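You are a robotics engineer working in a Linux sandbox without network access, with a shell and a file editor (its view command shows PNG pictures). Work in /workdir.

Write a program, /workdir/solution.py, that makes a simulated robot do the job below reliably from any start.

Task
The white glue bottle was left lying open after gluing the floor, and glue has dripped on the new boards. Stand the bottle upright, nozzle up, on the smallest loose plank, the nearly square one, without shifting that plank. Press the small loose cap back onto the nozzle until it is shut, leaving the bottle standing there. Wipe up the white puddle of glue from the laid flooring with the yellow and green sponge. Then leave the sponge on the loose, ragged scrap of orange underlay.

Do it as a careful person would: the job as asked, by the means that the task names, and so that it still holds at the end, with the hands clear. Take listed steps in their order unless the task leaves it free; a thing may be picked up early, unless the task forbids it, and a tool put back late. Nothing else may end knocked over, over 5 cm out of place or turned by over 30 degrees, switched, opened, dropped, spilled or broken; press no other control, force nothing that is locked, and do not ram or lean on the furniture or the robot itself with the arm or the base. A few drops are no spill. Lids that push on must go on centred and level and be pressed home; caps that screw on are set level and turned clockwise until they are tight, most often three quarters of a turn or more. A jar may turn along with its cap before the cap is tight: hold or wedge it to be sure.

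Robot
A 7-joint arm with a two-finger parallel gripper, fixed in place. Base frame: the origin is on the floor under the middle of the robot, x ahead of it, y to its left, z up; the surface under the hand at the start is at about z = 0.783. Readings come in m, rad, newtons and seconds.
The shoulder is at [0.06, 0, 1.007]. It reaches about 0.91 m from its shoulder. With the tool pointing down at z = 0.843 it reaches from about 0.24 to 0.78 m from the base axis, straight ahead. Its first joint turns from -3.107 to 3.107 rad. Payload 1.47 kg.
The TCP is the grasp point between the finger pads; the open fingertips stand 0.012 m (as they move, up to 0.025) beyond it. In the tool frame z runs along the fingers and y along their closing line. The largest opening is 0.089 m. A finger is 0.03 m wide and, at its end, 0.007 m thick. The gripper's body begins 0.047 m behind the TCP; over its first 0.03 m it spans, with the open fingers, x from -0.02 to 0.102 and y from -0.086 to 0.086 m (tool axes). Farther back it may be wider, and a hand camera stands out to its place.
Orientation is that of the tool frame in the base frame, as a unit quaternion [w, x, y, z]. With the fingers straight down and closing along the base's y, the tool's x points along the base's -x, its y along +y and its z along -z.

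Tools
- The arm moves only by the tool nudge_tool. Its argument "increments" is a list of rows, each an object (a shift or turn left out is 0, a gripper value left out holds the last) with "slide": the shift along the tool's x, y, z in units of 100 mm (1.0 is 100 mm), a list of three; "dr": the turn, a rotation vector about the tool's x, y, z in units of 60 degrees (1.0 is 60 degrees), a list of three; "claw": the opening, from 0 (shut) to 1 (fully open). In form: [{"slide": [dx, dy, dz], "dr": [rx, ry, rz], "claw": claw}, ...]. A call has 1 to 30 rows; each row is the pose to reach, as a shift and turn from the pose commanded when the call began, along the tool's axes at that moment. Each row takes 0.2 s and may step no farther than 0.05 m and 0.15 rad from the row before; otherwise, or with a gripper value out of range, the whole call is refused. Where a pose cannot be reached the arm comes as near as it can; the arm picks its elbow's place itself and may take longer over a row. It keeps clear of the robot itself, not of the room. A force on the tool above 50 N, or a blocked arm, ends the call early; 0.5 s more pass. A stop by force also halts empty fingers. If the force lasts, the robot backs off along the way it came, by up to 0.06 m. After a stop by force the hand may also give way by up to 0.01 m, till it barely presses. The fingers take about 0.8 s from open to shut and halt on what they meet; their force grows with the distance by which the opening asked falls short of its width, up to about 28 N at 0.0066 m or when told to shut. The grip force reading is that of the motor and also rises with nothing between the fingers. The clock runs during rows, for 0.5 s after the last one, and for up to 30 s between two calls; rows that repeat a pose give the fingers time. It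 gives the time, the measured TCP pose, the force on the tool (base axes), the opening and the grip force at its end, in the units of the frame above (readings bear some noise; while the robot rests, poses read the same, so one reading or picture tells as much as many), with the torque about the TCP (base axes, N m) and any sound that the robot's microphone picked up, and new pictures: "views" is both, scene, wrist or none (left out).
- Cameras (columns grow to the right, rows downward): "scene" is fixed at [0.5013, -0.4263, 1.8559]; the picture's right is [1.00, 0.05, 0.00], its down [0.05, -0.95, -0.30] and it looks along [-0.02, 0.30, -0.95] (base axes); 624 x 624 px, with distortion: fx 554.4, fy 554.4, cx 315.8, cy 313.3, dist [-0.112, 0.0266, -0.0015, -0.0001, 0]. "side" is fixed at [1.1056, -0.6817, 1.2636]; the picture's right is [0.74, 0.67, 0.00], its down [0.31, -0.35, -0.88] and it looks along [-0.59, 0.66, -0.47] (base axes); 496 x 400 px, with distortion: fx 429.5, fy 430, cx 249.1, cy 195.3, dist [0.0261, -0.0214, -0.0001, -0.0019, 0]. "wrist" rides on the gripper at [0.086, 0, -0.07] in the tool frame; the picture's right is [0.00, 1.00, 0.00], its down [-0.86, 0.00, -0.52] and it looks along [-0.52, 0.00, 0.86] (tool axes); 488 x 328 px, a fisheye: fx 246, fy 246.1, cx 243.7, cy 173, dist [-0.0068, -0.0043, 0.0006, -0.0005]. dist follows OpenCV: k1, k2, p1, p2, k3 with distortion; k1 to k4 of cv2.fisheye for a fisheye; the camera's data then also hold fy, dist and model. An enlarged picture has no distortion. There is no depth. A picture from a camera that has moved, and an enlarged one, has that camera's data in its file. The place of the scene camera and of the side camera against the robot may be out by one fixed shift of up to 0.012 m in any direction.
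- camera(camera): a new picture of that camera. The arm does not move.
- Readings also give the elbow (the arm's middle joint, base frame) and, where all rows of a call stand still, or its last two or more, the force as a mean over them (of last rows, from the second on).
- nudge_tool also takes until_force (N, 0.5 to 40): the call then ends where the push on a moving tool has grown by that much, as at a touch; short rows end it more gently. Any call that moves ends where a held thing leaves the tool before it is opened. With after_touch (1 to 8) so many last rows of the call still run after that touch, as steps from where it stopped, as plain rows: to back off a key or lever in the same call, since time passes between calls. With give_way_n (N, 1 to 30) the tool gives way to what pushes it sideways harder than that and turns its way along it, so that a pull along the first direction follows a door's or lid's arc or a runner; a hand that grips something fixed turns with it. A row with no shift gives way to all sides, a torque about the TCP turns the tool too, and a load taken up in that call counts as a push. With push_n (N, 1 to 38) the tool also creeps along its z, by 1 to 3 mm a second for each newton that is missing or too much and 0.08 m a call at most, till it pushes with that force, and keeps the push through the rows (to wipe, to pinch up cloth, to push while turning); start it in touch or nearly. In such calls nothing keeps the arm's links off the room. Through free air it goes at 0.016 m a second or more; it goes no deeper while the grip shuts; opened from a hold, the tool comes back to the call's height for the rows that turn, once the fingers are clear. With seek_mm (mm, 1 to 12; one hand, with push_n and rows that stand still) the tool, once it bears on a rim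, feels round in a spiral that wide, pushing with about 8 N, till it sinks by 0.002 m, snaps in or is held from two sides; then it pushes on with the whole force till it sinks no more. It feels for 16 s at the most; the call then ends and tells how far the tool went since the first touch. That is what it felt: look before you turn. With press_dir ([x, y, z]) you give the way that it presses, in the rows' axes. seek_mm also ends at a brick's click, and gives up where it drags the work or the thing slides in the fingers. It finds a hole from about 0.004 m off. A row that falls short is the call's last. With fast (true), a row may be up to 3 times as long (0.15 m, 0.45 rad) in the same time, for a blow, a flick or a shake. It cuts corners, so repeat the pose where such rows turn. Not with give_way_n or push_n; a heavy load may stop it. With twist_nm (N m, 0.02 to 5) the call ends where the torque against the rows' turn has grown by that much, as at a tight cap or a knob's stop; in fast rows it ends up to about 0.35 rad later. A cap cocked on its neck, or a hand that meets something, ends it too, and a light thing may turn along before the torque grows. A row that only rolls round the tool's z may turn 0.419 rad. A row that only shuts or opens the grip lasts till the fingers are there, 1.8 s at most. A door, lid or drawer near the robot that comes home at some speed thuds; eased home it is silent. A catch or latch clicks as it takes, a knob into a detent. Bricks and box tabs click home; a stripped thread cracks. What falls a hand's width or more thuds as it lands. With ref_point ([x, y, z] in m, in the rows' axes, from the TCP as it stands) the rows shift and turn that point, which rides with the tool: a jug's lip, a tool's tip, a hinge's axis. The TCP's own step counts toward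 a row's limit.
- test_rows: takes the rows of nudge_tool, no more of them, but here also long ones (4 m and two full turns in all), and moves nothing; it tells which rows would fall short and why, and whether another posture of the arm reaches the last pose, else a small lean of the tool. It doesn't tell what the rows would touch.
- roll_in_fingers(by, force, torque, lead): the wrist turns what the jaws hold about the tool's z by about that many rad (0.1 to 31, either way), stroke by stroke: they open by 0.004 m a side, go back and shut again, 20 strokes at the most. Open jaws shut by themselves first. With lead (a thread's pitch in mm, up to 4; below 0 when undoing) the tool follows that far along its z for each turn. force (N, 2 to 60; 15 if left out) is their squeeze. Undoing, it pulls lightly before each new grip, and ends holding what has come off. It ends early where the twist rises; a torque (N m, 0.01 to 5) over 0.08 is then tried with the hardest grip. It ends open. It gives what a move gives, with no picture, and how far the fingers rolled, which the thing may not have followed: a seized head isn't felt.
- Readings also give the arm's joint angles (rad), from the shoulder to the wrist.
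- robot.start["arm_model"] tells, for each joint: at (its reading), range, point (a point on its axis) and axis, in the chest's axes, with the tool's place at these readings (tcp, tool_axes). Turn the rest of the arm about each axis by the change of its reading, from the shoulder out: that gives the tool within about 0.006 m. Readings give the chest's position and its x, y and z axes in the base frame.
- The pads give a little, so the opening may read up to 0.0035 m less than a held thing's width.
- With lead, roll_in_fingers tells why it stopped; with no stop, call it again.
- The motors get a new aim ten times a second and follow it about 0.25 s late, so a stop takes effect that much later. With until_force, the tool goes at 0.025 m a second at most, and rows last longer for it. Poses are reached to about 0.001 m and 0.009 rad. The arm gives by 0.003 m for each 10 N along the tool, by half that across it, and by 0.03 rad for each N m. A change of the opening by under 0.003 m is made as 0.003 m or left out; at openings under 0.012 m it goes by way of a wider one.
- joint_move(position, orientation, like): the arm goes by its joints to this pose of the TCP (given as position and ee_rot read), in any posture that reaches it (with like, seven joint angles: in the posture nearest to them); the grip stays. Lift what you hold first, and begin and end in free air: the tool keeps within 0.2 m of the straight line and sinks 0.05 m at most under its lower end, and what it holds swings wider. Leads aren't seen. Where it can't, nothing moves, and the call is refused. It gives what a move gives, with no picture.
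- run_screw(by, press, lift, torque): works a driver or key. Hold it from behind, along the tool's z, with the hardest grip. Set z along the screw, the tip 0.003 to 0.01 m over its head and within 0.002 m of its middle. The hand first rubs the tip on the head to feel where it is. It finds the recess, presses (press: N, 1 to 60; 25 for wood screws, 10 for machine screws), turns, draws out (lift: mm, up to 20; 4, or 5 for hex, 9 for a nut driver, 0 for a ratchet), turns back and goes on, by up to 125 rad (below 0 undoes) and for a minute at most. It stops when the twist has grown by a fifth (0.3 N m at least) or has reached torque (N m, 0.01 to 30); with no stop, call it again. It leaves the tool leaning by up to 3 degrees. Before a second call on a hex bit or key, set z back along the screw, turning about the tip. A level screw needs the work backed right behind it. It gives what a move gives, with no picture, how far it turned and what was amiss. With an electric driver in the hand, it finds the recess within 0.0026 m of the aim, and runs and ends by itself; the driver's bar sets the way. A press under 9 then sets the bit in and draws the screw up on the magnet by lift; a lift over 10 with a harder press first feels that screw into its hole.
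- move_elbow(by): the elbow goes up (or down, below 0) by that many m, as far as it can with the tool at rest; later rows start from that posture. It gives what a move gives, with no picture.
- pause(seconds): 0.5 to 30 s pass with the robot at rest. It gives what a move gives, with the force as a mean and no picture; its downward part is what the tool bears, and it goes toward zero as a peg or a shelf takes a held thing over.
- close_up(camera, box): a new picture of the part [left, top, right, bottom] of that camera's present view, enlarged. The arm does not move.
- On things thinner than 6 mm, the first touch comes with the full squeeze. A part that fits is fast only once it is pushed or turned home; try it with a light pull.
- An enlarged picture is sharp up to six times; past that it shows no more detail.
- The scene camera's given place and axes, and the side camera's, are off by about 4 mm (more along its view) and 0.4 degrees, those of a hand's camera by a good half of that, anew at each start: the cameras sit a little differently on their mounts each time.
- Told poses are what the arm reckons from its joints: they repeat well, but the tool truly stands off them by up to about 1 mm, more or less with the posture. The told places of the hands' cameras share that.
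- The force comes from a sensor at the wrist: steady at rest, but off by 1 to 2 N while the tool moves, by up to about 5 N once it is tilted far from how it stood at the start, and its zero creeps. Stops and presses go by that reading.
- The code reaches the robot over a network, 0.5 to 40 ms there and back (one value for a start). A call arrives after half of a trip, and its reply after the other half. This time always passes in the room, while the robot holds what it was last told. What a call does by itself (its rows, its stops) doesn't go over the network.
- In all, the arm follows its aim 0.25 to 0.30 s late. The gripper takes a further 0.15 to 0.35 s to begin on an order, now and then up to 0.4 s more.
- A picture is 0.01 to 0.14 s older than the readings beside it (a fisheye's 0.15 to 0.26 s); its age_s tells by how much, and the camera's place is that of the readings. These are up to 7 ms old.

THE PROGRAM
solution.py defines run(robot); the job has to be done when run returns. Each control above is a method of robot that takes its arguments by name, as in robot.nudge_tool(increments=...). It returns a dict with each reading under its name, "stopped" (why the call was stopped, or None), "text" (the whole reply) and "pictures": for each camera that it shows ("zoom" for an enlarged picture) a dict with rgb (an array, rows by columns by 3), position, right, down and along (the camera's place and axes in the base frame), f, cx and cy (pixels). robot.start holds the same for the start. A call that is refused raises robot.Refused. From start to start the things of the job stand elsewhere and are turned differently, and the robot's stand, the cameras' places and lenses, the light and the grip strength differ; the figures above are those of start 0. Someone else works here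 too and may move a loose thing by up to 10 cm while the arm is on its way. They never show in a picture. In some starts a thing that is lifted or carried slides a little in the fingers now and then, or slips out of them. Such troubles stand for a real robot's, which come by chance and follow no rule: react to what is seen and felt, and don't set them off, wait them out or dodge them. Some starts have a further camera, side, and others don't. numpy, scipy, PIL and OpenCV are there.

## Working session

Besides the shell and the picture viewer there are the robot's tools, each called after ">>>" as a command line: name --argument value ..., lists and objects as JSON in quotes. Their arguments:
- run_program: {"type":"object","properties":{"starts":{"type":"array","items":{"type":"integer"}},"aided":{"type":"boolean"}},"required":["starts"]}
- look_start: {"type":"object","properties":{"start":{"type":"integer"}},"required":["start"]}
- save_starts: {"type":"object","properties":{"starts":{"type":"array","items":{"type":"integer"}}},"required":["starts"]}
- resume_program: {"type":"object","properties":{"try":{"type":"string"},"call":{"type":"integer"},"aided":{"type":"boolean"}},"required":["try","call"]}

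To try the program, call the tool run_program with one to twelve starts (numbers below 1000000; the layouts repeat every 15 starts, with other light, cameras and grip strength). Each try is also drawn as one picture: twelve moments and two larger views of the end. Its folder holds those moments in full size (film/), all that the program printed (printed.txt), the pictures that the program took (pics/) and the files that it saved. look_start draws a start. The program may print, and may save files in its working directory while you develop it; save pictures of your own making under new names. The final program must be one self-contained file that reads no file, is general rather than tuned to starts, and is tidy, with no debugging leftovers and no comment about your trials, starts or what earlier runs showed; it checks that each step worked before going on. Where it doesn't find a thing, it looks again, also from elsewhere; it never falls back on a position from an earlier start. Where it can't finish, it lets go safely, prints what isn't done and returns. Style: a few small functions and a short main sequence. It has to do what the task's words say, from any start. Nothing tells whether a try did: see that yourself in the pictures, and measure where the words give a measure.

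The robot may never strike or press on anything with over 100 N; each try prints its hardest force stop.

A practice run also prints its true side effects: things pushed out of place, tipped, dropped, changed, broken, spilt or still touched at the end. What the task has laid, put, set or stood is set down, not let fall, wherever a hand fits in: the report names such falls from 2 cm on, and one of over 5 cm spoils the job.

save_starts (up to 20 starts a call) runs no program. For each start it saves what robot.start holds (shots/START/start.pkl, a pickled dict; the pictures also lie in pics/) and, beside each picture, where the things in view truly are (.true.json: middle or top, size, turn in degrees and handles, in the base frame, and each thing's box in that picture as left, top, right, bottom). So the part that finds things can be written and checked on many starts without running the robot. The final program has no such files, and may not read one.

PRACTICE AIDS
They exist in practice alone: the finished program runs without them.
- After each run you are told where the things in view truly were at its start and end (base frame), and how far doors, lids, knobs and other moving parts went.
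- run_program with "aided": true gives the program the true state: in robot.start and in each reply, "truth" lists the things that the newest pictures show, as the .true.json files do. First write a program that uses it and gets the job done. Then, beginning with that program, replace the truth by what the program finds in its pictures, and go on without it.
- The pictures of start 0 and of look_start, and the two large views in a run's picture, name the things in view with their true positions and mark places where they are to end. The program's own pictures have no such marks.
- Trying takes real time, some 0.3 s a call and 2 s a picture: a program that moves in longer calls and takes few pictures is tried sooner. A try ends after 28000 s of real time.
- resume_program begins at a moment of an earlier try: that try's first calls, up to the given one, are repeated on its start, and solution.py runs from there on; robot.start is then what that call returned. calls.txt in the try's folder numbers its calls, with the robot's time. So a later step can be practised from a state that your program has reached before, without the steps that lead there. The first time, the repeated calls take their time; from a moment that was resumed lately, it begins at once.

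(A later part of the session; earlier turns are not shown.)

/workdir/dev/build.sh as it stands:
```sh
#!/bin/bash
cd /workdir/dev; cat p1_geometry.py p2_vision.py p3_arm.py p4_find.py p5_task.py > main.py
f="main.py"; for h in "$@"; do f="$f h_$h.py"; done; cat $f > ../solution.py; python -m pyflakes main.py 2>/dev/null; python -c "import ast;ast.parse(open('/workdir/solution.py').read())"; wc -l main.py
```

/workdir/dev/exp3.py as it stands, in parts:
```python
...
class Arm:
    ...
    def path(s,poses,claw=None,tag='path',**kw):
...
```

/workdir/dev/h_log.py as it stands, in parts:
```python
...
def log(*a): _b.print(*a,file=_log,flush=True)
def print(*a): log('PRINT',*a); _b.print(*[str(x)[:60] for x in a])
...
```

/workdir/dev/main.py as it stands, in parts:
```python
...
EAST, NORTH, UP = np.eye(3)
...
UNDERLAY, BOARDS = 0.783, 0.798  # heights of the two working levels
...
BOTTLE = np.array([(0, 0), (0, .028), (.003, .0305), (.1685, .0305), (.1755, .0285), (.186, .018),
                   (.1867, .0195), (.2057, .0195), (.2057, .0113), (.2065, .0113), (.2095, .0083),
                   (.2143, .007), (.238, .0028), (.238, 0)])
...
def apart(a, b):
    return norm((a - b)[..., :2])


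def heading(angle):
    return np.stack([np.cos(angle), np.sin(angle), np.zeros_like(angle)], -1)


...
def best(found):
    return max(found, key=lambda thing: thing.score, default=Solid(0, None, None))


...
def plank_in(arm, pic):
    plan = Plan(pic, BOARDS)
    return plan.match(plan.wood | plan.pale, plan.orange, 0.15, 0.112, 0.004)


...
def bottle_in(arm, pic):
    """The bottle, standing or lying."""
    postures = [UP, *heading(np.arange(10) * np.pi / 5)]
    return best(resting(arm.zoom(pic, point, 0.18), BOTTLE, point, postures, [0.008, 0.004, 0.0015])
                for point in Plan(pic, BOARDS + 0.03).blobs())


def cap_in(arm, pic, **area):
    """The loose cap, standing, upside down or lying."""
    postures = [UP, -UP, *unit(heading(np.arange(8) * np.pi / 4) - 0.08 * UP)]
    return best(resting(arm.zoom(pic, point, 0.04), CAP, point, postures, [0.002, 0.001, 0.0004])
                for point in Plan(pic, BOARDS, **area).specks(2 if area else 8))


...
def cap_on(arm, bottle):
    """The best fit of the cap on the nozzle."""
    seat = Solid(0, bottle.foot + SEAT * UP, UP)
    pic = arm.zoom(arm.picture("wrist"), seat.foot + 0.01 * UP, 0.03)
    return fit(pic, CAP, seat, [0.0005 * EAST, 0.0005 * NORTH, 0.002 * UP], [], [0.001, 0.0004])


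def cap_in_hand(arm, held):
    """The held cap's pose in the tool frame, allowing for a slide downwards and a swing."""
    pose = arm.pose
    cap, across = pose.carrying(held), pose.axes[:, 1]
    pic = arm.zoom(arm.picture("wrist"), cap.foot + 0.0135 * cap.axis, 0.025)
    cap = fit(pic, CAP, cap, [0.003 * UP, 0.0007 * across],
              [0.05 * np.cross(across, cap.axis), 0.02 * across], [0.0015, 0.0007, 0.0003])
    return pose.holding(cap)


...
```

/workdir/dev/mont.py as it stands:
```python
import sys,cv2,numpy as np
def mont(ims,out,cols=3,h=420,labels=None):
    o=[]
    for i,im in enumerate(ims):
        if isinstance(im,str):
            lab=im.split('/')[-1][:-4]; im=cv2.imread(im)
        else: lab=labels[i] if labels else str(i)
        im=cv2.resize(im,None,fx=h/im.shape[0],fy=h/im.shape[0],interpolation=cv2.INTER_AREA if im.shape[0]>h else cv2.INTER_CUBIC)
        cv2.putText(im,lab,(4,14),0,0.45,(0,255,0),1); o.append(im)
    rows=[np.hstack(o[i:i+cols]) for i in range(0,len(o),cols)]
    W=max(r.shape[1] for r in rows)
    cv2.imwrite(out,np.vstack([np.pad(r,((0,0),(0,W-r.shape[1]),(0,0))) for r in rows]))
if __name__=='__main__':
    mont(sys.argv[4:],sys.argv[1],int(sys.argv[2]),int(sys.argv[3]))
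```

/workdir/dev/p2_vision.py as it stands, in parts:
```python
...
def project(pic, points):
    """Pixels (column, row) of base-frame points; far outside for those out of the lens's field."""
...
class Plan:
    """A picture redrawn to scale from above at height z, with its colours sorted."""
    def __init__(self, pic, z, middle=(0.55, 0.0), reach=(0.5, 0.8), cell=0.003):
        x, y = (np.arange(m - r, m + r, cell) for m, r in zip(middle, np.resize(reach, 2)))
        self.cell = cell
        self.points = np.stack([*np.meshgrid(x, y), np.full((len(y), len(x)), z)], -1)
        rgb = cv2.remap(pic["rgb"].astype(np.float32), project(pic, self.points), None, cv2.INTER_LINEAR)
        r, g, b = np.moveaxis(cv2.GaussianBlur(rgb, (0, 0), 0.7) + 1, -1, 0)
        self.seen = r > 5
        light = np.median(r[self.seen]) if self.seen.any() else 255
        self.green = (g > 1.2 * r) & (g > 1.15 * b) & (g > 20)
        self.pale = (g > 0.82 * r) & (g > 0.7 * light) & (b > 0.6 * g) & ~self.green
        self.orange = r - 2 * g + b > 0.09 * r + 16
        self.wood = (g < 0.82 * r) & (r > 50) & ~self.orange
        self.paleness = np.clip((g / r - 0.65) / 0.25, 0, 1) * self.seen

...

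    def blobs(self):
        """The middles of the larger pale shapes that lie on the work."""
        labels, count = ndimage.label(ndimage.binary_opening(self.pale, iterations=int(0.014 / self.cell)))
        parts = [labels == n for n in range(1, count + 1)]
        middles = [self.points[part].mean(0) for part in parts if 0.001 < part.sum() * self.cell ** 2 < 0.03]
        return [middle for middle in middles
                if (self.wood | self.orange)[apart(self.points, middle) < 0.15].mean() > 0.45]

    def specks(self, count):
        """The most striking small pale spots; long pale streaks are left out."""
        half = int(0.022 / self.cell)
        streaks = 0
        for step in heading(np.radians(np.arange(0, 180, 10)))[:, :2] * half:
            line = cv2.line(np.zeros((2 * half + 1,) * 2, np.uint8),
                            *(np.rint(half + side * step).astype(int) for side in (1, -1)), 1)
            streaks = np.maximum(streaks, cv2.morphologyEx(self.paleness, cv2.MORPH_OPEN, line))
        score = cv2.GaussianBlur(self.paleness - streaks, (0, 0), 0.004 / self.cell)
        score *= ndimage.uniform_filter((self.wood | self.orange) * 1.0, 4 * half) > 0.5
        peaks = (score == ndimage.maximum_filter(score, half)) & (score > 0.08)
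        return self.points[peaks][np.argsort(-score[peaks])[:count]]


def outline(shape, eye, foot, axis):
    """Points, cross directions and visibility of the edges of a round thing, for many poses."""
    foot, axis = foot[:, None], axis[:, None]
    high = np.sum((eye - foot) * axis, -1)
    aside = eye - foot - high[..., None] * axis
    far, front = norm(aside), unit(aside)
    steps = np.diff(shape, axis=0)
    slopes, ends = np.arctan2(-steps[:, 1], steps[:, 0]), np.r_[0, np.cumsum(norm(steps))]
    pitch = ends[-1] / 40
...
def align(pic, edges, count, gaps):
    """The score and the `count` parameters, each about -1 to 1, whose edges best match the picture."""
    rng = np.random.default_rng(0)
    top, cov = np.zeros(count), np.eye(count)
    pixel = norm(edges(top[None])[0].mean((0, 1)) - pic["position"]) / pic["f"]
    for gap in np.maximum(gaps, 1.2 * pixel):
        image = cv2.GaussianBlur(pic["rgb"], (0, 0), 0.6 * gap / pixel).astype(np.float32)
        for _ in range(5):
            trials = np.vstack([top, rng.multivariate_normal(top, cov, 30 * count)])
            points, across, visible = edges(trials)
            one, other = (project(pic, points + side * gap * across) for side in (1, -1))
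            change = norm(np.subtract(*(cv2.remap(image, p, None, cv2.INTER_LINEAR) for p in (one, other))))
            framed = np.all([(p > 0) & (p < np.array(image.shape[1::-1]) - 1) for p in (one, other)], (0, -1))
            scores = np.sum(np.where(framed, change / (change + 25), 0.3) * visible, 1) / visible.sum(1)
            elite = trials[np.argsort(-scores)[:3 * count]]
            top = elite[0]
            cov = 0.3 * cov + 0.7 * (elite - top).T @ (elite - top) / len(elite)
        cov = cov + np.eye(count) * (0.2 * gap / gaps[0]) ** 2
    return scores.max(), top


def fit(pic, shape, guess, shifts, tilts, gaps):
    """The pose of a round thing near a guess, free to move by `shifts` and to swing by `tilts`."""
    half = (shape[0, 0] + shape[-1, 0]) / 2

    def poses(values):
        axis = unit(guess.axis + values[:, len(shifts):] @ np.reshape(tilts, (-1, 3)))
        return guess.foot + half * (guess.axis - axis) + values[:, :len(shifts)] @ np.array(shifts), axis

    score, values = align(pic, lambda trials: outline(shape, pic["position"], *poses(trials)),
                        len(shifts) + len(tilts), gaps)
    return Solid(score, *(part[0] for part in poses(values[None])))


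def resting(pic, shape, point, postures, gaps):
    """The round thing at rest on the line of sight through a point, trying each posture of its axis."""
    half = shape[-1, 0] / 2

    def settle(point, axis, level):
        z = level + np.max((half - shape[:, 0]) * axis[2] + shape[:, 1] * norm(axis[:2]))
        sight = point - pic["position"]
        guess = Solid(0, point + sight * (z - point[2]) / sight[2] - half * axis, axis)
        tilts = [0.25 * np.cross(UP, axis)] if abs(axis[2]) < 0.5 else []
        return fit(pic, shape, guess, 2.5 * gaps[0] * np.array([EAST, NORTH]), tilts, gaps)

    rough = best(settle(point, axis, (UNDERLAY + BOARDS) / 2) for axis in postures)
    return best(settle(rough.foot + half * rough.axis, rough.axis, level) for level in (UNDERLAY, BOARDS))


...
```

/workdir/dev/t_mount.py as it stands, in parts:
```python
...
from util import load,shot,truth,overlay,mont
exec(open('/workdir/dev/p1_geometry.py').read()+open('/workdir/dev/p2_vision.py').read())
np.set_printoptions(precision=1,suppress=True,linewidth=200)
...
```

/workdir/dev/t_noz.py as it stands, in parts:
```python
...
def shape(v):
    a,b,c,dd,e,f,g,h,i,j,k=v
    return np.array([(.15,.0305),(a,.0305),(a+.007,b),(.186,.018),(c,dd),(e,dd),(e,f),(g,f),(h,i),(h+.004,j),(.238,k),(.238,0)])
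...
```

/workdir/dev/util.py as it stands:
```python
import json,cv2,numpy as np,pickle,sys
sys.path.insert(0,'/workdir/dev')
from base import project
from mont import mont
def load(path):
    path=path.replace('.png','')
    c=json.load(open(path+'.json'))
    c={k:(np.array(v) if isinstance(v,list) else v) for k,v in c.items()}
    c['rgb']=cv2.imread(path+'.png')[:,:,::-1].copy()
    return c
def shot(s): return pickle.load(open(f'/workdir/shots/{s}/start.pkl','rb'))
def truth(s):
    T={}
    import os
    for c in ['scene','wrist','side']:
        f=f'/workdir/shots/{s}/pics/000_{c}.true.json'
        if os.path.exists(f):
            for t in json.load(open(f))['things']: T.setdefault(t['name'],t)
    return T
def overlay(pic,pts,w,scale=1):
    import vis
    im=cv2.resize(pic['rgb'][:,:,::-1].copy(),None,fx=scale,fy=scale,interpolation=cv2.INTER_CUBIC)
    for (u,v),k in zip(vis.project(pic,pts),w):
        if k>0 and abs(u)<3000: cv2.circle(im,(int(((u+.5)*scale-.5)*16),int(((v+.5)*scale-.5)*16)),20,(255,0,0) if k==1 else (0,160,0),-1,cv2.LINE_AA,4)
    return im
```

>>> run_program --starts '[0,9]' --aided true

```text
start 0: the program ran to its end; ended at 1342 s after 988 calls; force stops 0; side effects: sponge was laid on the spill, not wiped over it; picture: runs/013_start0/film.png
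truly, at the start (base frame, m): floor glue bottle middle [0.7, 0.178, 0.813], turned -73.0 degrees; short plank middle [0.328, 0.137, 0.79], turned 0.0 degrees; sponge middle [0.258, -0.026, 0.814]; underlay scrap middle [0.645, -0.337, 0.799], turned -2.0 degrees; full plank middle [0.655, 0.392, 0.82], turned -82.0 degrees; full plank middle [0.651, 0.383, 0.805], turned -83.0 degrees; full plank middle [0.647, 0.374, 0.79], turned -84.0 degrees; nozzle cap middle [0.53, 0.0, 0.796], turned -90.0 degrees
truly, at the end (base frame, m): floor glue bottle middle [0.33, 0.139, 0.917], turned -152.0 degrees; short plank middle [0.328, 0.137, 0.79], turned 0.0 degrees; sponge middle [0.258, -0.026, 0.814]; underlay scrap middle [0.645, -0.337, 0.799], turned -2.0 degrees; nozzle cap middle [0.33, 0.139, 1.028], turned -39.0 degrees
Looking again: the fingers lost their hold
Looking again: the bottle is not where it was seen
Looking again: the bottle is not where it was seen
Looking again: the bottle is not where it was seen
Looking again: the bottle is not where it was seen
Looking again: the bottle is not where it was seen
Looking again: the bottle is not where it was seen
Looking again: the bottle is nowhere to be seen
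Looking again: the bottle is not where it was seen
Looking again: the bottle is not where it was seen
Looking again: the bottle is not where it was seen
Looking again: the bottle is not where it was seen
Looking again: the bottle is not where it was seen
Looking again: the bottle is not where it was seen
Looking again: the bottle is not where it was seen
Looking again: the bottle is not where it was seen
Looking again: the bottle is not where it was seen
Not done: standing the bottle on the plank; shutting the cap; wiping u
real 1000s

start 9: the program ran to its end; ended at 1469 s after 846 calls; force stops 0; side effects: none; picture: runs/013_start9/film.png
truly, at the start (base frame, m): floor glue bottle middle [0.75, 0.428, 0.813], turned -73.0 degrees; short plank middle [0.378, 0.387, 0.79], turned 0.0 degrees; sponge middle [0.361, 0.233, 0.814]; underlay scrap middle [0.772, -0.169, 0.799], turned -161.0 degrees; nozzle cap middle [0.58, 0.25, 0.796], turned -90.0 degrees
truly, at the end (base frame, m): floor glue bottle middle [0.379, 0.39, 0.917], turned -126.0 degrees; short plank middle [0.378, 0.387, 0.79], turned 0.0 degrees; sponge middle [0.791, -0.162, 0.817]; underlay scrap middle [0.771, -0.168, 0.799], turned -161.0 degrees; nozzle cap middle [0.379, 0.39, 1.028], turned 23.0 degrees
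Looking again: the nozzle is not where it was seen
Looking again: the nozzle is not where it was seen
Looking again: the nozzle is not where it was seen
Looking again: the nozzle is not where it was seen
Looking again: the nozzle is not where it was seen
Looking again: the nozzle is not where it was seen
Looking again: the nozzle is not where it was seen
Looking again: the nozzle is not where it was seen
Looking again: the nozzle is not where it was seen
Looking again: the nozzle is not where it was seen
Looking again: the nozzle is not where it was seen
Looking again: the nozzle is not where it was seen
Looking again: the nozzle is not where it was seen
Looking again: the nozzle is not where it was seen
Looking again: the nozzle is not where it was seen
Looking again: the nozzle is not where it was seen
Not done: shutting the cap; wiping up the glue; leaving the sponge on 
real 1250s
```

```bash
cd /workdir; cat > dev/show.sh <<'E'
#!/bin/bash
# show.sh run from to : perception lines
grep -v '^  [0-9]\|^resting' /workdir/runs/$1/log.txt | sed 's/array//g; s/np.float64//g; s/  */ /g' | sed -n "${2:-1},${3:-40}p" | cut -c1-170
E
chmod +x dev/show.sh; dev/show.sh 013_start0 1 45; echo; dev/show.sh 013_start9 14 45
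```

```text
puddle_in [5s] (1.0, ([ 0.3657, -0.2232, 0.798 ]), (-1.3432608453570292)) 
plank_in [7s] (0.96, ([0.3245, 0.1435, 0.798 ]), (0.0)) err [-3.5 6.5 8. ] tilt 0
bottle_in [15s] (0.48, ([0.7691, 0.1867, 0.8135]), ([-0.9414, -0.3374, 0. ])) err [-42.9 -31.5 0.5] tilt 90
bottle_in [27s] (0.51, ([0.5732, 0.116 , 0.8285]), ([0.9649, 0.2628, 0. ])) err [-12. -30.7 15.5] tilt 90
bottle_near [31s] (0.67, ([0.5898, 0.145 , 0.8094]), ([0.9549, 0.2969, 0.007 ])) err [ 3.5 2.4 -2.8] tilt 90
cap_in [69s] (0.73, ([ 0.5299, -0.0021, 0.783 ]), ([0., 0., 1.])) err [-0.1 -2.1 0.5] tilt 0
free_spot [70s] (0.04, ([0.479 , 0.193 , 0.8135]), ([ 0.9224, -0.3863, 0. ])) 
bottle_near [74s] (0.65, ([0.5865, 0.1438, 0.8122]), ([0.9569, 0.2898, 0.0183])) err [0.4 0.3 1.4] tilt 90
plank_in [84s] (0.96, ([0.3245, 0.1435, 0.798 ]), (0.0)) err [-3.5 6.5 8. ] tilt 0
bottle_in [93s] (0.56, ([0.4652, 0.1779, 0.8135]), ([ 0.9038, -0.4279, 0. ])) err [-16.2 -20. 0.5] tilt 90
bottle_near [96s] (0.72, ([0.4816, 0.1933, 0.8222]), ([ 0.9193, -0.3814, -0.0966])) err [ 2. 1. -2.3] tilt 90
plank_in [100s] (0.94, ([0.331, 0.14 , 0.798]), (0.0)) err [3. 3. 8.] tilt 0
bottle_near [105s] (0.66, ([0.48 , 0.1924, 0.8105]), ([ 0.9219, -0.3875, 0.0026])) err [ 0.7 -0.7 -2.2] tilt 90
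PRINT Looking again: the fingers lost their hold
plank_in [115s] (0.96, ([0.3245, 0.1435, 0.798 ]), (0.0)) err [-3.5 6.5 8. ] tilt 0
bottle_in [123s] (0.5, ([0.4732, 0.1658, 0.8285]), ([ 0.7007, -0.7135, 0. ])) err [-18.5 -19.1 15.5] tilt 90
bottle_in [134s] (0.49, ([0.4736, 0.1767, 0.8135]), ([ 0.6639, -0.7478, 0. ])) err [-22.4 -12.3 0.5] tilt 90
bottle_in [144s] (0.77, ([0.4894, 0.1824, 0.8135]), ([ 0.7184, -0.6957, 0. ])) err [-0.2 -0.4 0.5] tilt 90
bottle_near [148s] (0.73, ([0.4901, 0.1833, 0.8138]), ([ 0.7151, -0.6987, 0.0197])) err [0.2 0.1 3.2] tilt 90
plank_in [151s] (0.94, ([0.3305, 0.139 , 0.798 ]), (0.0)) err [2.5 2. 8. ] tilt 0
bottle_near [155s] (0.64, ([0.49 , 0.1839, 0.8123]), ([ 0.7118, -0.7023, 0.0097])) err [-0.3 0.4 0.4] tilt 90
plank_in [170s] (0.84, ([0.3245, 0.1435, 0.798 ]), (0.0)) err [-3.5 6.5 8. ] tilt 0
bottle_in [174s] (0.41, ([ 0.3863, -0.2398, 0.783 ]), ([0., 0., 1.])) err [ 56.3 -378.8 -15. ] tilt 0
bottle_in [181s] (0.4, ([ 0.3863, -0.2398, 0.783 ]), ([0., 0., 1.])) err [ 56.3 -378.8 -15. ] tilt 0
bottle_in [192s] (0.8, ([0.3286, 0.1376, 0.798 ]), ([0., 0., 1.])) err [-1.4 -1.4 0. ] tilt 0
neck_near [195s] (0.61, ([0.3292, 0.1381, 0.798 ]), ([0., 0., 1.])) err [-0.8 -0.9 0. ] tilt 0
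cap_on [196s] (0.42, ([0.3276, 0.1391, 0.9929]), ([0., 0., 1.])) err [-202.4 139.1 210.4] tilt 0
cap_in [237s] (0.63, ([0.5261, 0.0056, 0.783 ]), ([0., 0., 1.])) err [-3.9 5.6 0.5] tilt 0
cap_in [245s] (0.7, ([ 0.5289, -0. , 0.783 ]), ([0., 0., 1.])) err [-1.1 -0. 0.5] tilt 0
cap_in_hand [252s] (0.56, ([0.0001, 0. , 0.0374]), ([-0.0148, 0.0032, -0.9999])) err [-0.5 0.2 -0.1] tilt 0
neck_near [255s] (0.62, ([0.3299, 0.1388, 0.798 ]), ([0., 0., 1.])) err [-0.1 -0.2 0. ] tilt 0
cap_in_hand [256s] (0.59, ([ 0. , -0.0007, 0.0412]), ([-0.0015, 0.0228, -0.9997])) err [-0.4 -0.4 0.1] tilt 2
plank_in [263s] (0.84, ([0.3245, 0.1435, 0.798 ]), (0.0)) err [-3.5 6.5 8. ] tilt 0
bottle_in [267s] (0.4, ([ 0.3863, -0.2398, 0.783 ]), ([0., 0., 1.])) err [ 56.3 -378.8 -15. ] tilt 0
bottle_in [274s] (0.41, ([ 0.3863, -0.2398, 0.783 ]), ([0., 0., 1.])) err [ 56.3 -378.8 -15. ] tilt 0
bottle_in [283s] (0.63, ([0.3409, 0.1459, 0.8285]), ([-0.8043, -0.5942, 0. ])) err [-84.8 -63.8 -88.5] tilt 0
CONFIRM FAILS bottle Solid(score=(0.38614654541015625), foot=([0.3404, 0.1405, 0.9286]), axis=([-0.7557, -0.6046, -0.2518]))
PRINT Looking again: the bottle is not where it was seen
plank_in [289s] (0.84, ([0.3245, 0.1435, 0.798 ]), (0.0)) err [-3.5 6.5 8. ] tilt 0
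bottle_in [294s] (0.41, ([ 0.3882, -0.2432, 0.798 ]), ([0., 0., 1.])) err [ 58.2 -382.2 0. ] tilt 0
bottle_in [300s] (0.4, ([ 0.3861, -0.2396, 0.783 ]), ([0., 0., 1.])) err [ 56.1 -378.6 -15. ] tilt 0
bottle_in [306s] (0.44, ([ 0.3738, -0.2117, 0.8135]), ([-0.6041, -0.7969, 0. ])) err [ -28.1 -445.5 -103.5] tilt 0
bottle_in [315s] (0.48, ([0.3559, 0.1808, 0.8285]), ([-0.5547, 0.832 , 0. ])) err [-40.1 140.9 -88.5] tilt 0
bottle_in [321s] (0.35, ([ 0.1665, -0.2229, 0.8285]), ([ 0.9999, -0.011 , 0. ])) err [ -44.5 -363.3 -88.5] tilt 0
bottle_in [325s] (0.0, None, None) 

bottle_in [118s] (0.71, ([0.3776, 0.3796, 0.798 ]), ([0., 0., 1.])) err [-1.4 -9.4 0. ] tilt 0
neck_near [122s] (0.58, ([0.3785, 0.3887, 0.798 ]), ([0., 0., 1.])) err [-0.5 -0.3 0. ] tilt 0
cap_on [123s] (0.45, ([0.3781, 0.388 , 1.0045]), ([0., 0., 1.])) err [-201.9 138. 222. ] tilt 0
cap_in [164s] (0.63, ([0.578 , 0.2409, 0.783 ]), ([0., 0., 1.])) err [-2. -9.1 0.5] tilt 0
cap_in [172s] (0.73, ([0.5779, 0.2492, 0.783 ]), ([0., 0., 1.])) err [-2.1 -0.8 0.5] tilt 0
cap_in_hand [178s] (0.54, ([-0.0073, -0.0004, 0.0441]), ([ 0.5045, -0.0392, -0.8625])) err [-2.7 0.5 -9.8] tilt 0
CONFIRM FAILS nozzle Solid(score=(0.3621800899505615), foot=([0.3727, 0.3971, 0.798 ]), axis=([0., 0., 1.]))
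PRINT Looking again: the nozzle is not where it was seen
plank_in [198s] (0.92, ([0.3785, 0.3775, 0.798 ]), (0.0)) err [ 0.5 -9.5 8. ] tilt 0
bottle_in [206s] (0.71, ([0.3775, 0.3797, 0.798 ]), ([0., 0., 1.])) err [-1.5 -9.3 0. ] tilt 0
neck_near [210s] (0.6, ([0.3784, 0.3887, 0.798 ]), ([0., 0., 1.])) err [-0.6 -0.3 0. ] tilt 0
cap_on [211s] (0.45, ([0.3778, 0.3882, 1.0045]), ([0., 0., 1.])) err [-202.2 138.2 222. ] tilt 0
cap_in [254s] (0.62, ([0.578 , 0.2413, 0.783 ]), ([0., 0., 1.])) err [-2. -8.7 0.5] tilt 0
cap_in [261s] (0.71, ([0.5781, 0.2498, 0.783 ]), ([0., 0., 1.])) err [-1.9 -0.2 0.5] tilt 0
cap_in_hand [268s] (0.52, ([-0.006 , 0.0002, 0.041 ]), ([ 0.4584, -0.0842, -0.8847])) err [-2.1 0.6 -8.2] tilt 1
CONFIRM FAILS nozzle Solid(score=(0.36076981680733816), foot=([0.3863, 0.3933, 0.798 ]), axis=([0., 0., 1.]))
PRINT Looking again: the nozzle is not where it was seen
plank_in [291s] (0.91, ([0.3776, 0.3772, 0.798 ]), (0.0)) err [-0.4 -9.8 8. ] tilt 0
bottle_in [299s] (0.71, ([0.3777, 0.3796, 0.798 ]), ([0., 0., 1.])) err [-1.3 -9.4 0. ] tilt 0
neck_near [303s] (0.6, ([0.3785, 0.3887, 0.798 ]), ([0., 0., 1.])) err [-0.5 -0.3 0. ] tilt 0
cap_on [304s] (0.45, ([0.378 , 0.3882, 1.0046]), ([0., 0., 1.])) err [-202. 138.2 222.1] tilt 0
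cap_in [341s] (0.62, ([0.5783, 0.2413, 0.783 ]), ([0., 0., 1.])) err [-1.7 -8.7 0.5] tilt 0
cap_in [347s] (0.73, ([0.5786, 0.2496, 0.783 ]), ([0., 0., 1.])) err [-1.4 -0.4 0.5] tilt 0
cap_in_hand [353s] (0.52, ([-0.0086, -0.0003, 0.0456]), ([ 0.6355, -0.0164, -0.7719])) err [ -1.9 -0.1 -13.7] tilt 0
CONFIRM FAILS nozzle Solid(score=(0.3466076135635376), foot=([0.3788, 0.3967, 0.798 ]), axis=([0., 0., 1.]))
PRINT Looking again: the nozzle is not where it was seen
plank_in [373s] (0.92, ([0.3785, 0.3775, 0.798 ]), (0.0)) err [ 0.5 -9.5 8. ] tilt 0
bottle_in [380s] (0.71, ([0.3777, 0.3796, 0.798 ]), ([0., 0., 1.])) err [-1.3 -9.4 0. ] tilt 0
neck_near [383s] (0.59, ([0.3784, 0.3888, 0.798 ]), ([0., 0., 1.])) err [-0.6 -0.2 0. ] tilt 0
cap_on [384s] (0.47, ([0.3778, 0.3882, 1.0046]), ([0., 0., 1.])) err [-202.2 138.2 222.1] tilt 0
cap_in [422s] (0.62, ([0.5784, 0.2414, 0.783 ]), ([0., 0., 1.])) err [-1.6 -8.6 0.5] tilt 0
cap_in [429s] (0.72, ([0.5785, 0.2498, 0.783 ]), ([0., 0., 1.])) err [-1.5 -0.2 0.5] tilt 0
```

```bash
cd /workdir; grep -n "^  [0-9]* nudge" runs/013_start9/log.txt | sed -n '1p' >/dev/null; python - <<'E'
import sys,glob; sys.path.insert(0,'dev')
from util import *
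f=sorted(glob.glob('runs/013_start0/pics/*_scene.png')); print(len(f),[x[-13:-10] for x in f][:16])
z=sorted(glob.glob('runs/013_start9/pics/*_zoom.png')); 
zs=[x for x in z if load(x)['position'][2]<1.3]; print(len(z),[x[-12:-9] for x in zs][:24])
a=load(f[12]); u,v=project(a,np.array([.33,.14,.9])).astype(int)
mont([a['rgb'][max(0,v-90):v+90,max(0,u-90):u+90,::-1].copy()]+zs[8:15],'pics/m.png',4,380)
E
```

```text
63 ['000', '006', '007', '008', '017', '067', '068', '105', '106', '114', '149', '159', '160', '166', '188', '231']
184 ['024', '025', '026', '028', '029', '031', '032', '034', '109', '111', '135', '144', '149', '175', '177', '200', '209', '213', '239', '241', '262', '271', '275', '300']
```

View /workdir/pics/m.png

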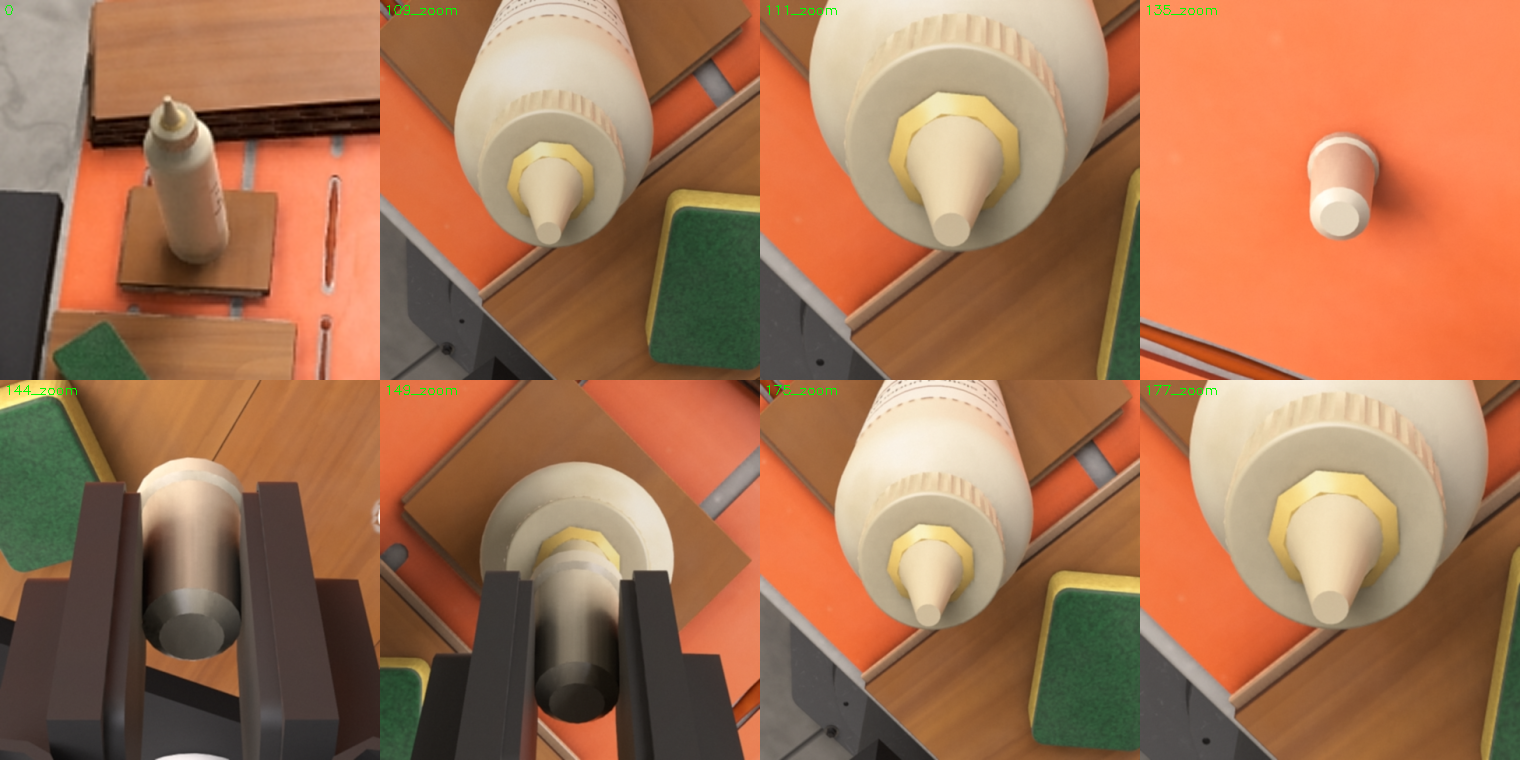

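```bash
cd /workdir; grep -h "^resting\|^cap_in \|^bottle_in" runs/013_start*/log.txt | awk '{gsub(/[(,]/,"",$3); if($1=="resting") a=a" "$3; else { if($1=="cap_in") print a; a=""} }' | sort | uniq | head -12
python - <<'E'
s=open('dev/p2_vision.py').read()
s=s.replace("trials = np.vstack([top, rng.multivariate_normal(top, cov, 30 * count)])","trials = np.vstack([top, rng.multivariate_normal(top, cov, 30 * count).clip(-3, 3)])")
s=s.replace("elite = trials[np.argsort(-scores)[:3 * count]]","scores -= 0.003 * np.sum(trials ** 2, 1)\n            elite = trials[np.argsort(-scores)[:3 * count]]")
a=s.index('    def blobs('); b=s.index('    def specks(')
s=s[:a]+'''    def blobs(self):
        """The larger colourless shapes that lie on the work, as (middle, direction of their length)."""
        labels, count = ndimage.label(ndimage.binary_opening(self.drab, iterations=int(0.014 / self.cell)))
        for part in (self.points[labels == n] for n in range(1, count + 1)):
            middle = part.mean(0)
            if (0.001 < len(part) * self.cell ** 2 < 0.03
                    and (self.wood | self.orange)[apart(self.points, middle) < 0.15].mean() > 0.45):
                yield middle, np.linalg.svd(part - middle, full_matrices=False)[2][0]

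'''+s[b:]
s=s.replace("        self.pale = (g > 0.82 * r) & (g > 0.7 * light) & (b > 0.6 * g) & ~self.green\n","        self.drab = (g > 0.82 * r) & (g > 0.4 * light) & (b > 0.6 * g) & ~self.green\n        self.pale = self.drab & (g > 0.7 * light)\n")
s=s.replace("    half = (shape[0, 0] + shape[-1, 0]) / 2\n","    half = balance(shape)\n").replace("    half = shape[-1, 0] / 2\n","    half = balance(shape)\n")
s=s.replace('def outline(','''def balance(shape):
    """How far from its foot the middle of a round thing's outline lies."""
    along = np.linspace(shape[0, 0], shape[-1, 0])
    return np.average(along, weights=np.interp(along, *shape.T))


def outline(''')
s=s.replace("def settle(point, axis, level):","def settle(point, axis, level, gaps):").replace("(UNDERLAY + BOARDS) / 2) for axis","(UNDERLAY + BOARDS) / 2, gaps[:-1]) for axis").replace("rough.axis, level) for level in (UNDERLAY, BOARDS))","rough.axis, level, gaps[1:])\n                for level in (UNDERLAY, BOARDS))")
open('dev/p2_vision.py','w').write(s)
s=open('dev/p4_find.py').read()
a=s.index('    postures = [UP, *heading(np.arange(10)'); b=s.index('def cap_in(')
s=s[:a]+'''    return best(resting(arm.zoom(pic, point, 0.18), BOTTLE, point, [UP, way, -way], [0.006, 0.003, 0.0015])
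                for point, way in Plan(pic, BOARDS + 0.03).blobs())


'''+s[b:]
s=s.replace("plan.wood | plan.pale, plan.orange","plan.wood | plan.drab, plan.orange")
s=s.replace("[0.003 * UP, 0.0007 * across],\n              [0.05 * np.cross(across, cap.axis), 0.02 * across], [0.0015, 0.0007, 0.0003])","[0.003 * UP, 0.0005 * across],\n              [0.04 * np.cross(across, cap.axis), 0.01 * across], [0.001, 0.0005, 0.0003])")
s=s.replace("0.0005 * NORTH, 0.002 * UP]","0.0005 * NORTH, 0.0015 * UP]")
open('dev/p4_find.py','w').write(s)
E
cat > dev/t_bot.py <<'E'
import sys,time,glob; sys.path.insert(0,'/workdir/dev')
from util import load,shot,truth,overlay,mont
exec(open('/workdir/dev/main.py').read())
np.set_printoptions(precision=2,suppress=True,linewidth=200)
class Fake:
    def zoom(s,pic,p,r): return pic
def test(pic,c,tag):
    t=time.time(); out=[]
    for point,way in Plan(pic,BOARDS+.03).blobs():
        out.append([resting(pic,BOTTLE,point,[a],[0.006,0.003,0.0015]) for a in (UP,way,-way)])
    r=best(sum(out,[]))
    print(tag,[[int(x.score*100) for x in o] for o in out],r.axis,None if r.foot is None else ((r.foot+.119*r.axis-c)*1000).round(),f'{time.time()-t:.0f}s',flush=True)
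for s in range(0,55,5): test(shot(s)['pictures']['scene'],np.array(truth(s)['floor glue bottle']['centre']),s)
for d,c in [('013_start0',[.33,.139,.917]),('013_start9',[.379,.39,.917])]:
    f=sorted(glob.glob(f'/workdir/runs/{d}/pics/*_scene.png'))
    for x in [f[12],f[-1]]: test(load(x),np.array(c),d)
for d in sorted(glob.glob('/workdir/runs/008_*')):
    s=int(d.split('start')[1]); f=sorted(glob.glob(d+'/pics/*_scene.png'))
    if len(glob.glob(d+'/pics/*_zoom.png'))>=4: test(load(f[-1]),np.array(truth(s)['short plank']['centre'])+[0,0,.127],d[-11:])
E
dev/build.sh log; python dev/t_bot.py
```

```text
 0.38 0.39 0.41 0.42 0.72 0.46 0.45 0.43
 0.4 0.73 0.45 0.39 0.44 0.38 0.45 0.47
 0.42 0.41 0.63 0.44 0.42 0.47 0.55 0.38
 0.43 0.43 0.45 0.62 0.5 0.45 0.36 0.39
 0.43 0.43 0.45 0.62 0.5 0.45 0.42 0.31
 0.43 0.43 0.62 0.45 0.5 0.45 0.38 0.39
 0.43 0.44 0.45 0.62 0.5 0.45 0.38 0.39
 0.43 0.45 0.45 0.62 0.5 0.45 0.38 0.38
 0.43 0.45 0.45 0.62 0.5 0.45 0.38 0.39
 0.43 0.45 0.45 0.63 0.5 0.45 0.38 0.38
 0.43 0.45 0.62 0.45 0.5 0.45 0.38 0.38
 0.43 0.45 0.63 0.45 0.5 0.45 0.38 0.38
837 main.py
0 [[44, 19, 26], [48, 48, 46], [46, 70, 56]] [ 0.95  0.3  -0.  ] [-5.  7.  1.] 3s
5 [[44, 21, 21], [53, 45, 44], [42, 69, 57]] [ 0.95  0.31 -0.  ] [-1.  6.  1.] 3s
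10 [[36, 19, 18], [50, 73, 60]] [ 0.95  0.31 -0.  ] [ 4. 14.  1.] 3s
15 [[42, 76, 61]] [0.96 0.29 0.  ] [-6. -1.  1.] 1s
20 [[57, 35, 34], [56, 49, 49], [49, 69, 60]] [ 0.96  0.27 -0.  ] [2. 5. 1.] 4s
25 [[56, 20, 31], [34, 43, 47], [54, 50, 49], [47, 69, 56]] [ 0.95  0.3  -0.  ] [ 0. -2.  1.] 5s
30 [[52, 21, 32], [46, 49, 45], [47, 73, 58]] [ 0.95  0.3  -0.  ] [2. 3. 1.] 4s
35 [[48, 68, 58]] [0.95 0.3  0.  ] [-15.  -5.   1.] 1s
40 [[45, 22, 22], [48, 71, 59]] [ 0.95  0.31 -0.  ] [ 5. 15.  1.] 2s
45 [[50, 35, 33], [48, 69, 58]] [ 0.95  0.3  -0.  ] [0. 7. 1.] 2s
50 [[49, 54, 50], [44, 49, 54], [45, 53, 51]] [ 0.74 -0.67  0.  ] [-122.   21.   16.] 3s
013_start0 [[44, 20, 28], [48, 40, 44], [64, 43, 48]] [0. 0. 1.] [-4.  8.  0.] 3s
013_start0 [[44, 19, 29], [48, 41, 44], [62, 45, 44]] [0. 0. 1.] [-4.  7.  0.] 4s
013_start9 [[47, 33, 33], [69, 48, 48]] [0. 0. 1.] [ -2. -10.   0.] 3s
013_start9 [[68, 47, 48]] [0. 0. 1.] [ -1. -12.   0.] 1s
008_start11 [[52, 47, 44], [69, 48, 51]] [0. 0. 1.] [-6. -4.  0.] 3s
008_start12 [[56, 42, 43], [68, 47, 46]] [0. 0. 1.] [ -1. -14.   0.] 3s
008_start13 [[43, 41, 41], [54, 50, 49], [69, 50, 53]] [0. 0. 1.] [-17.  -3.   0.] 4s
008_start15 [[75, 45, 42], [51, 47, 45]] [0. 0. 1.] [-6. -6.  0.] 2s
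008_start17 [[53, 46, 46], [66, 44, 44]] [0. 0. 1.] [-6.  2.  0.] 2s
008_start18 [[68, 49, 51]] [0. 0. 1.] [ 7. -7.  0.] 1s
008_start19 [[54, 45, 49], [68, 53, 50]] [0. 0. 1.] [-12.   3.   0.] 2s
008_start20 [[56, 45, 46], [66, 50, 52]] [0. 0. 1.] [-4. 13.  0.] 2s
008_start22 [[51, 46, 48]] [0. 0. 1.] [568. -45. -15.] 1s
```

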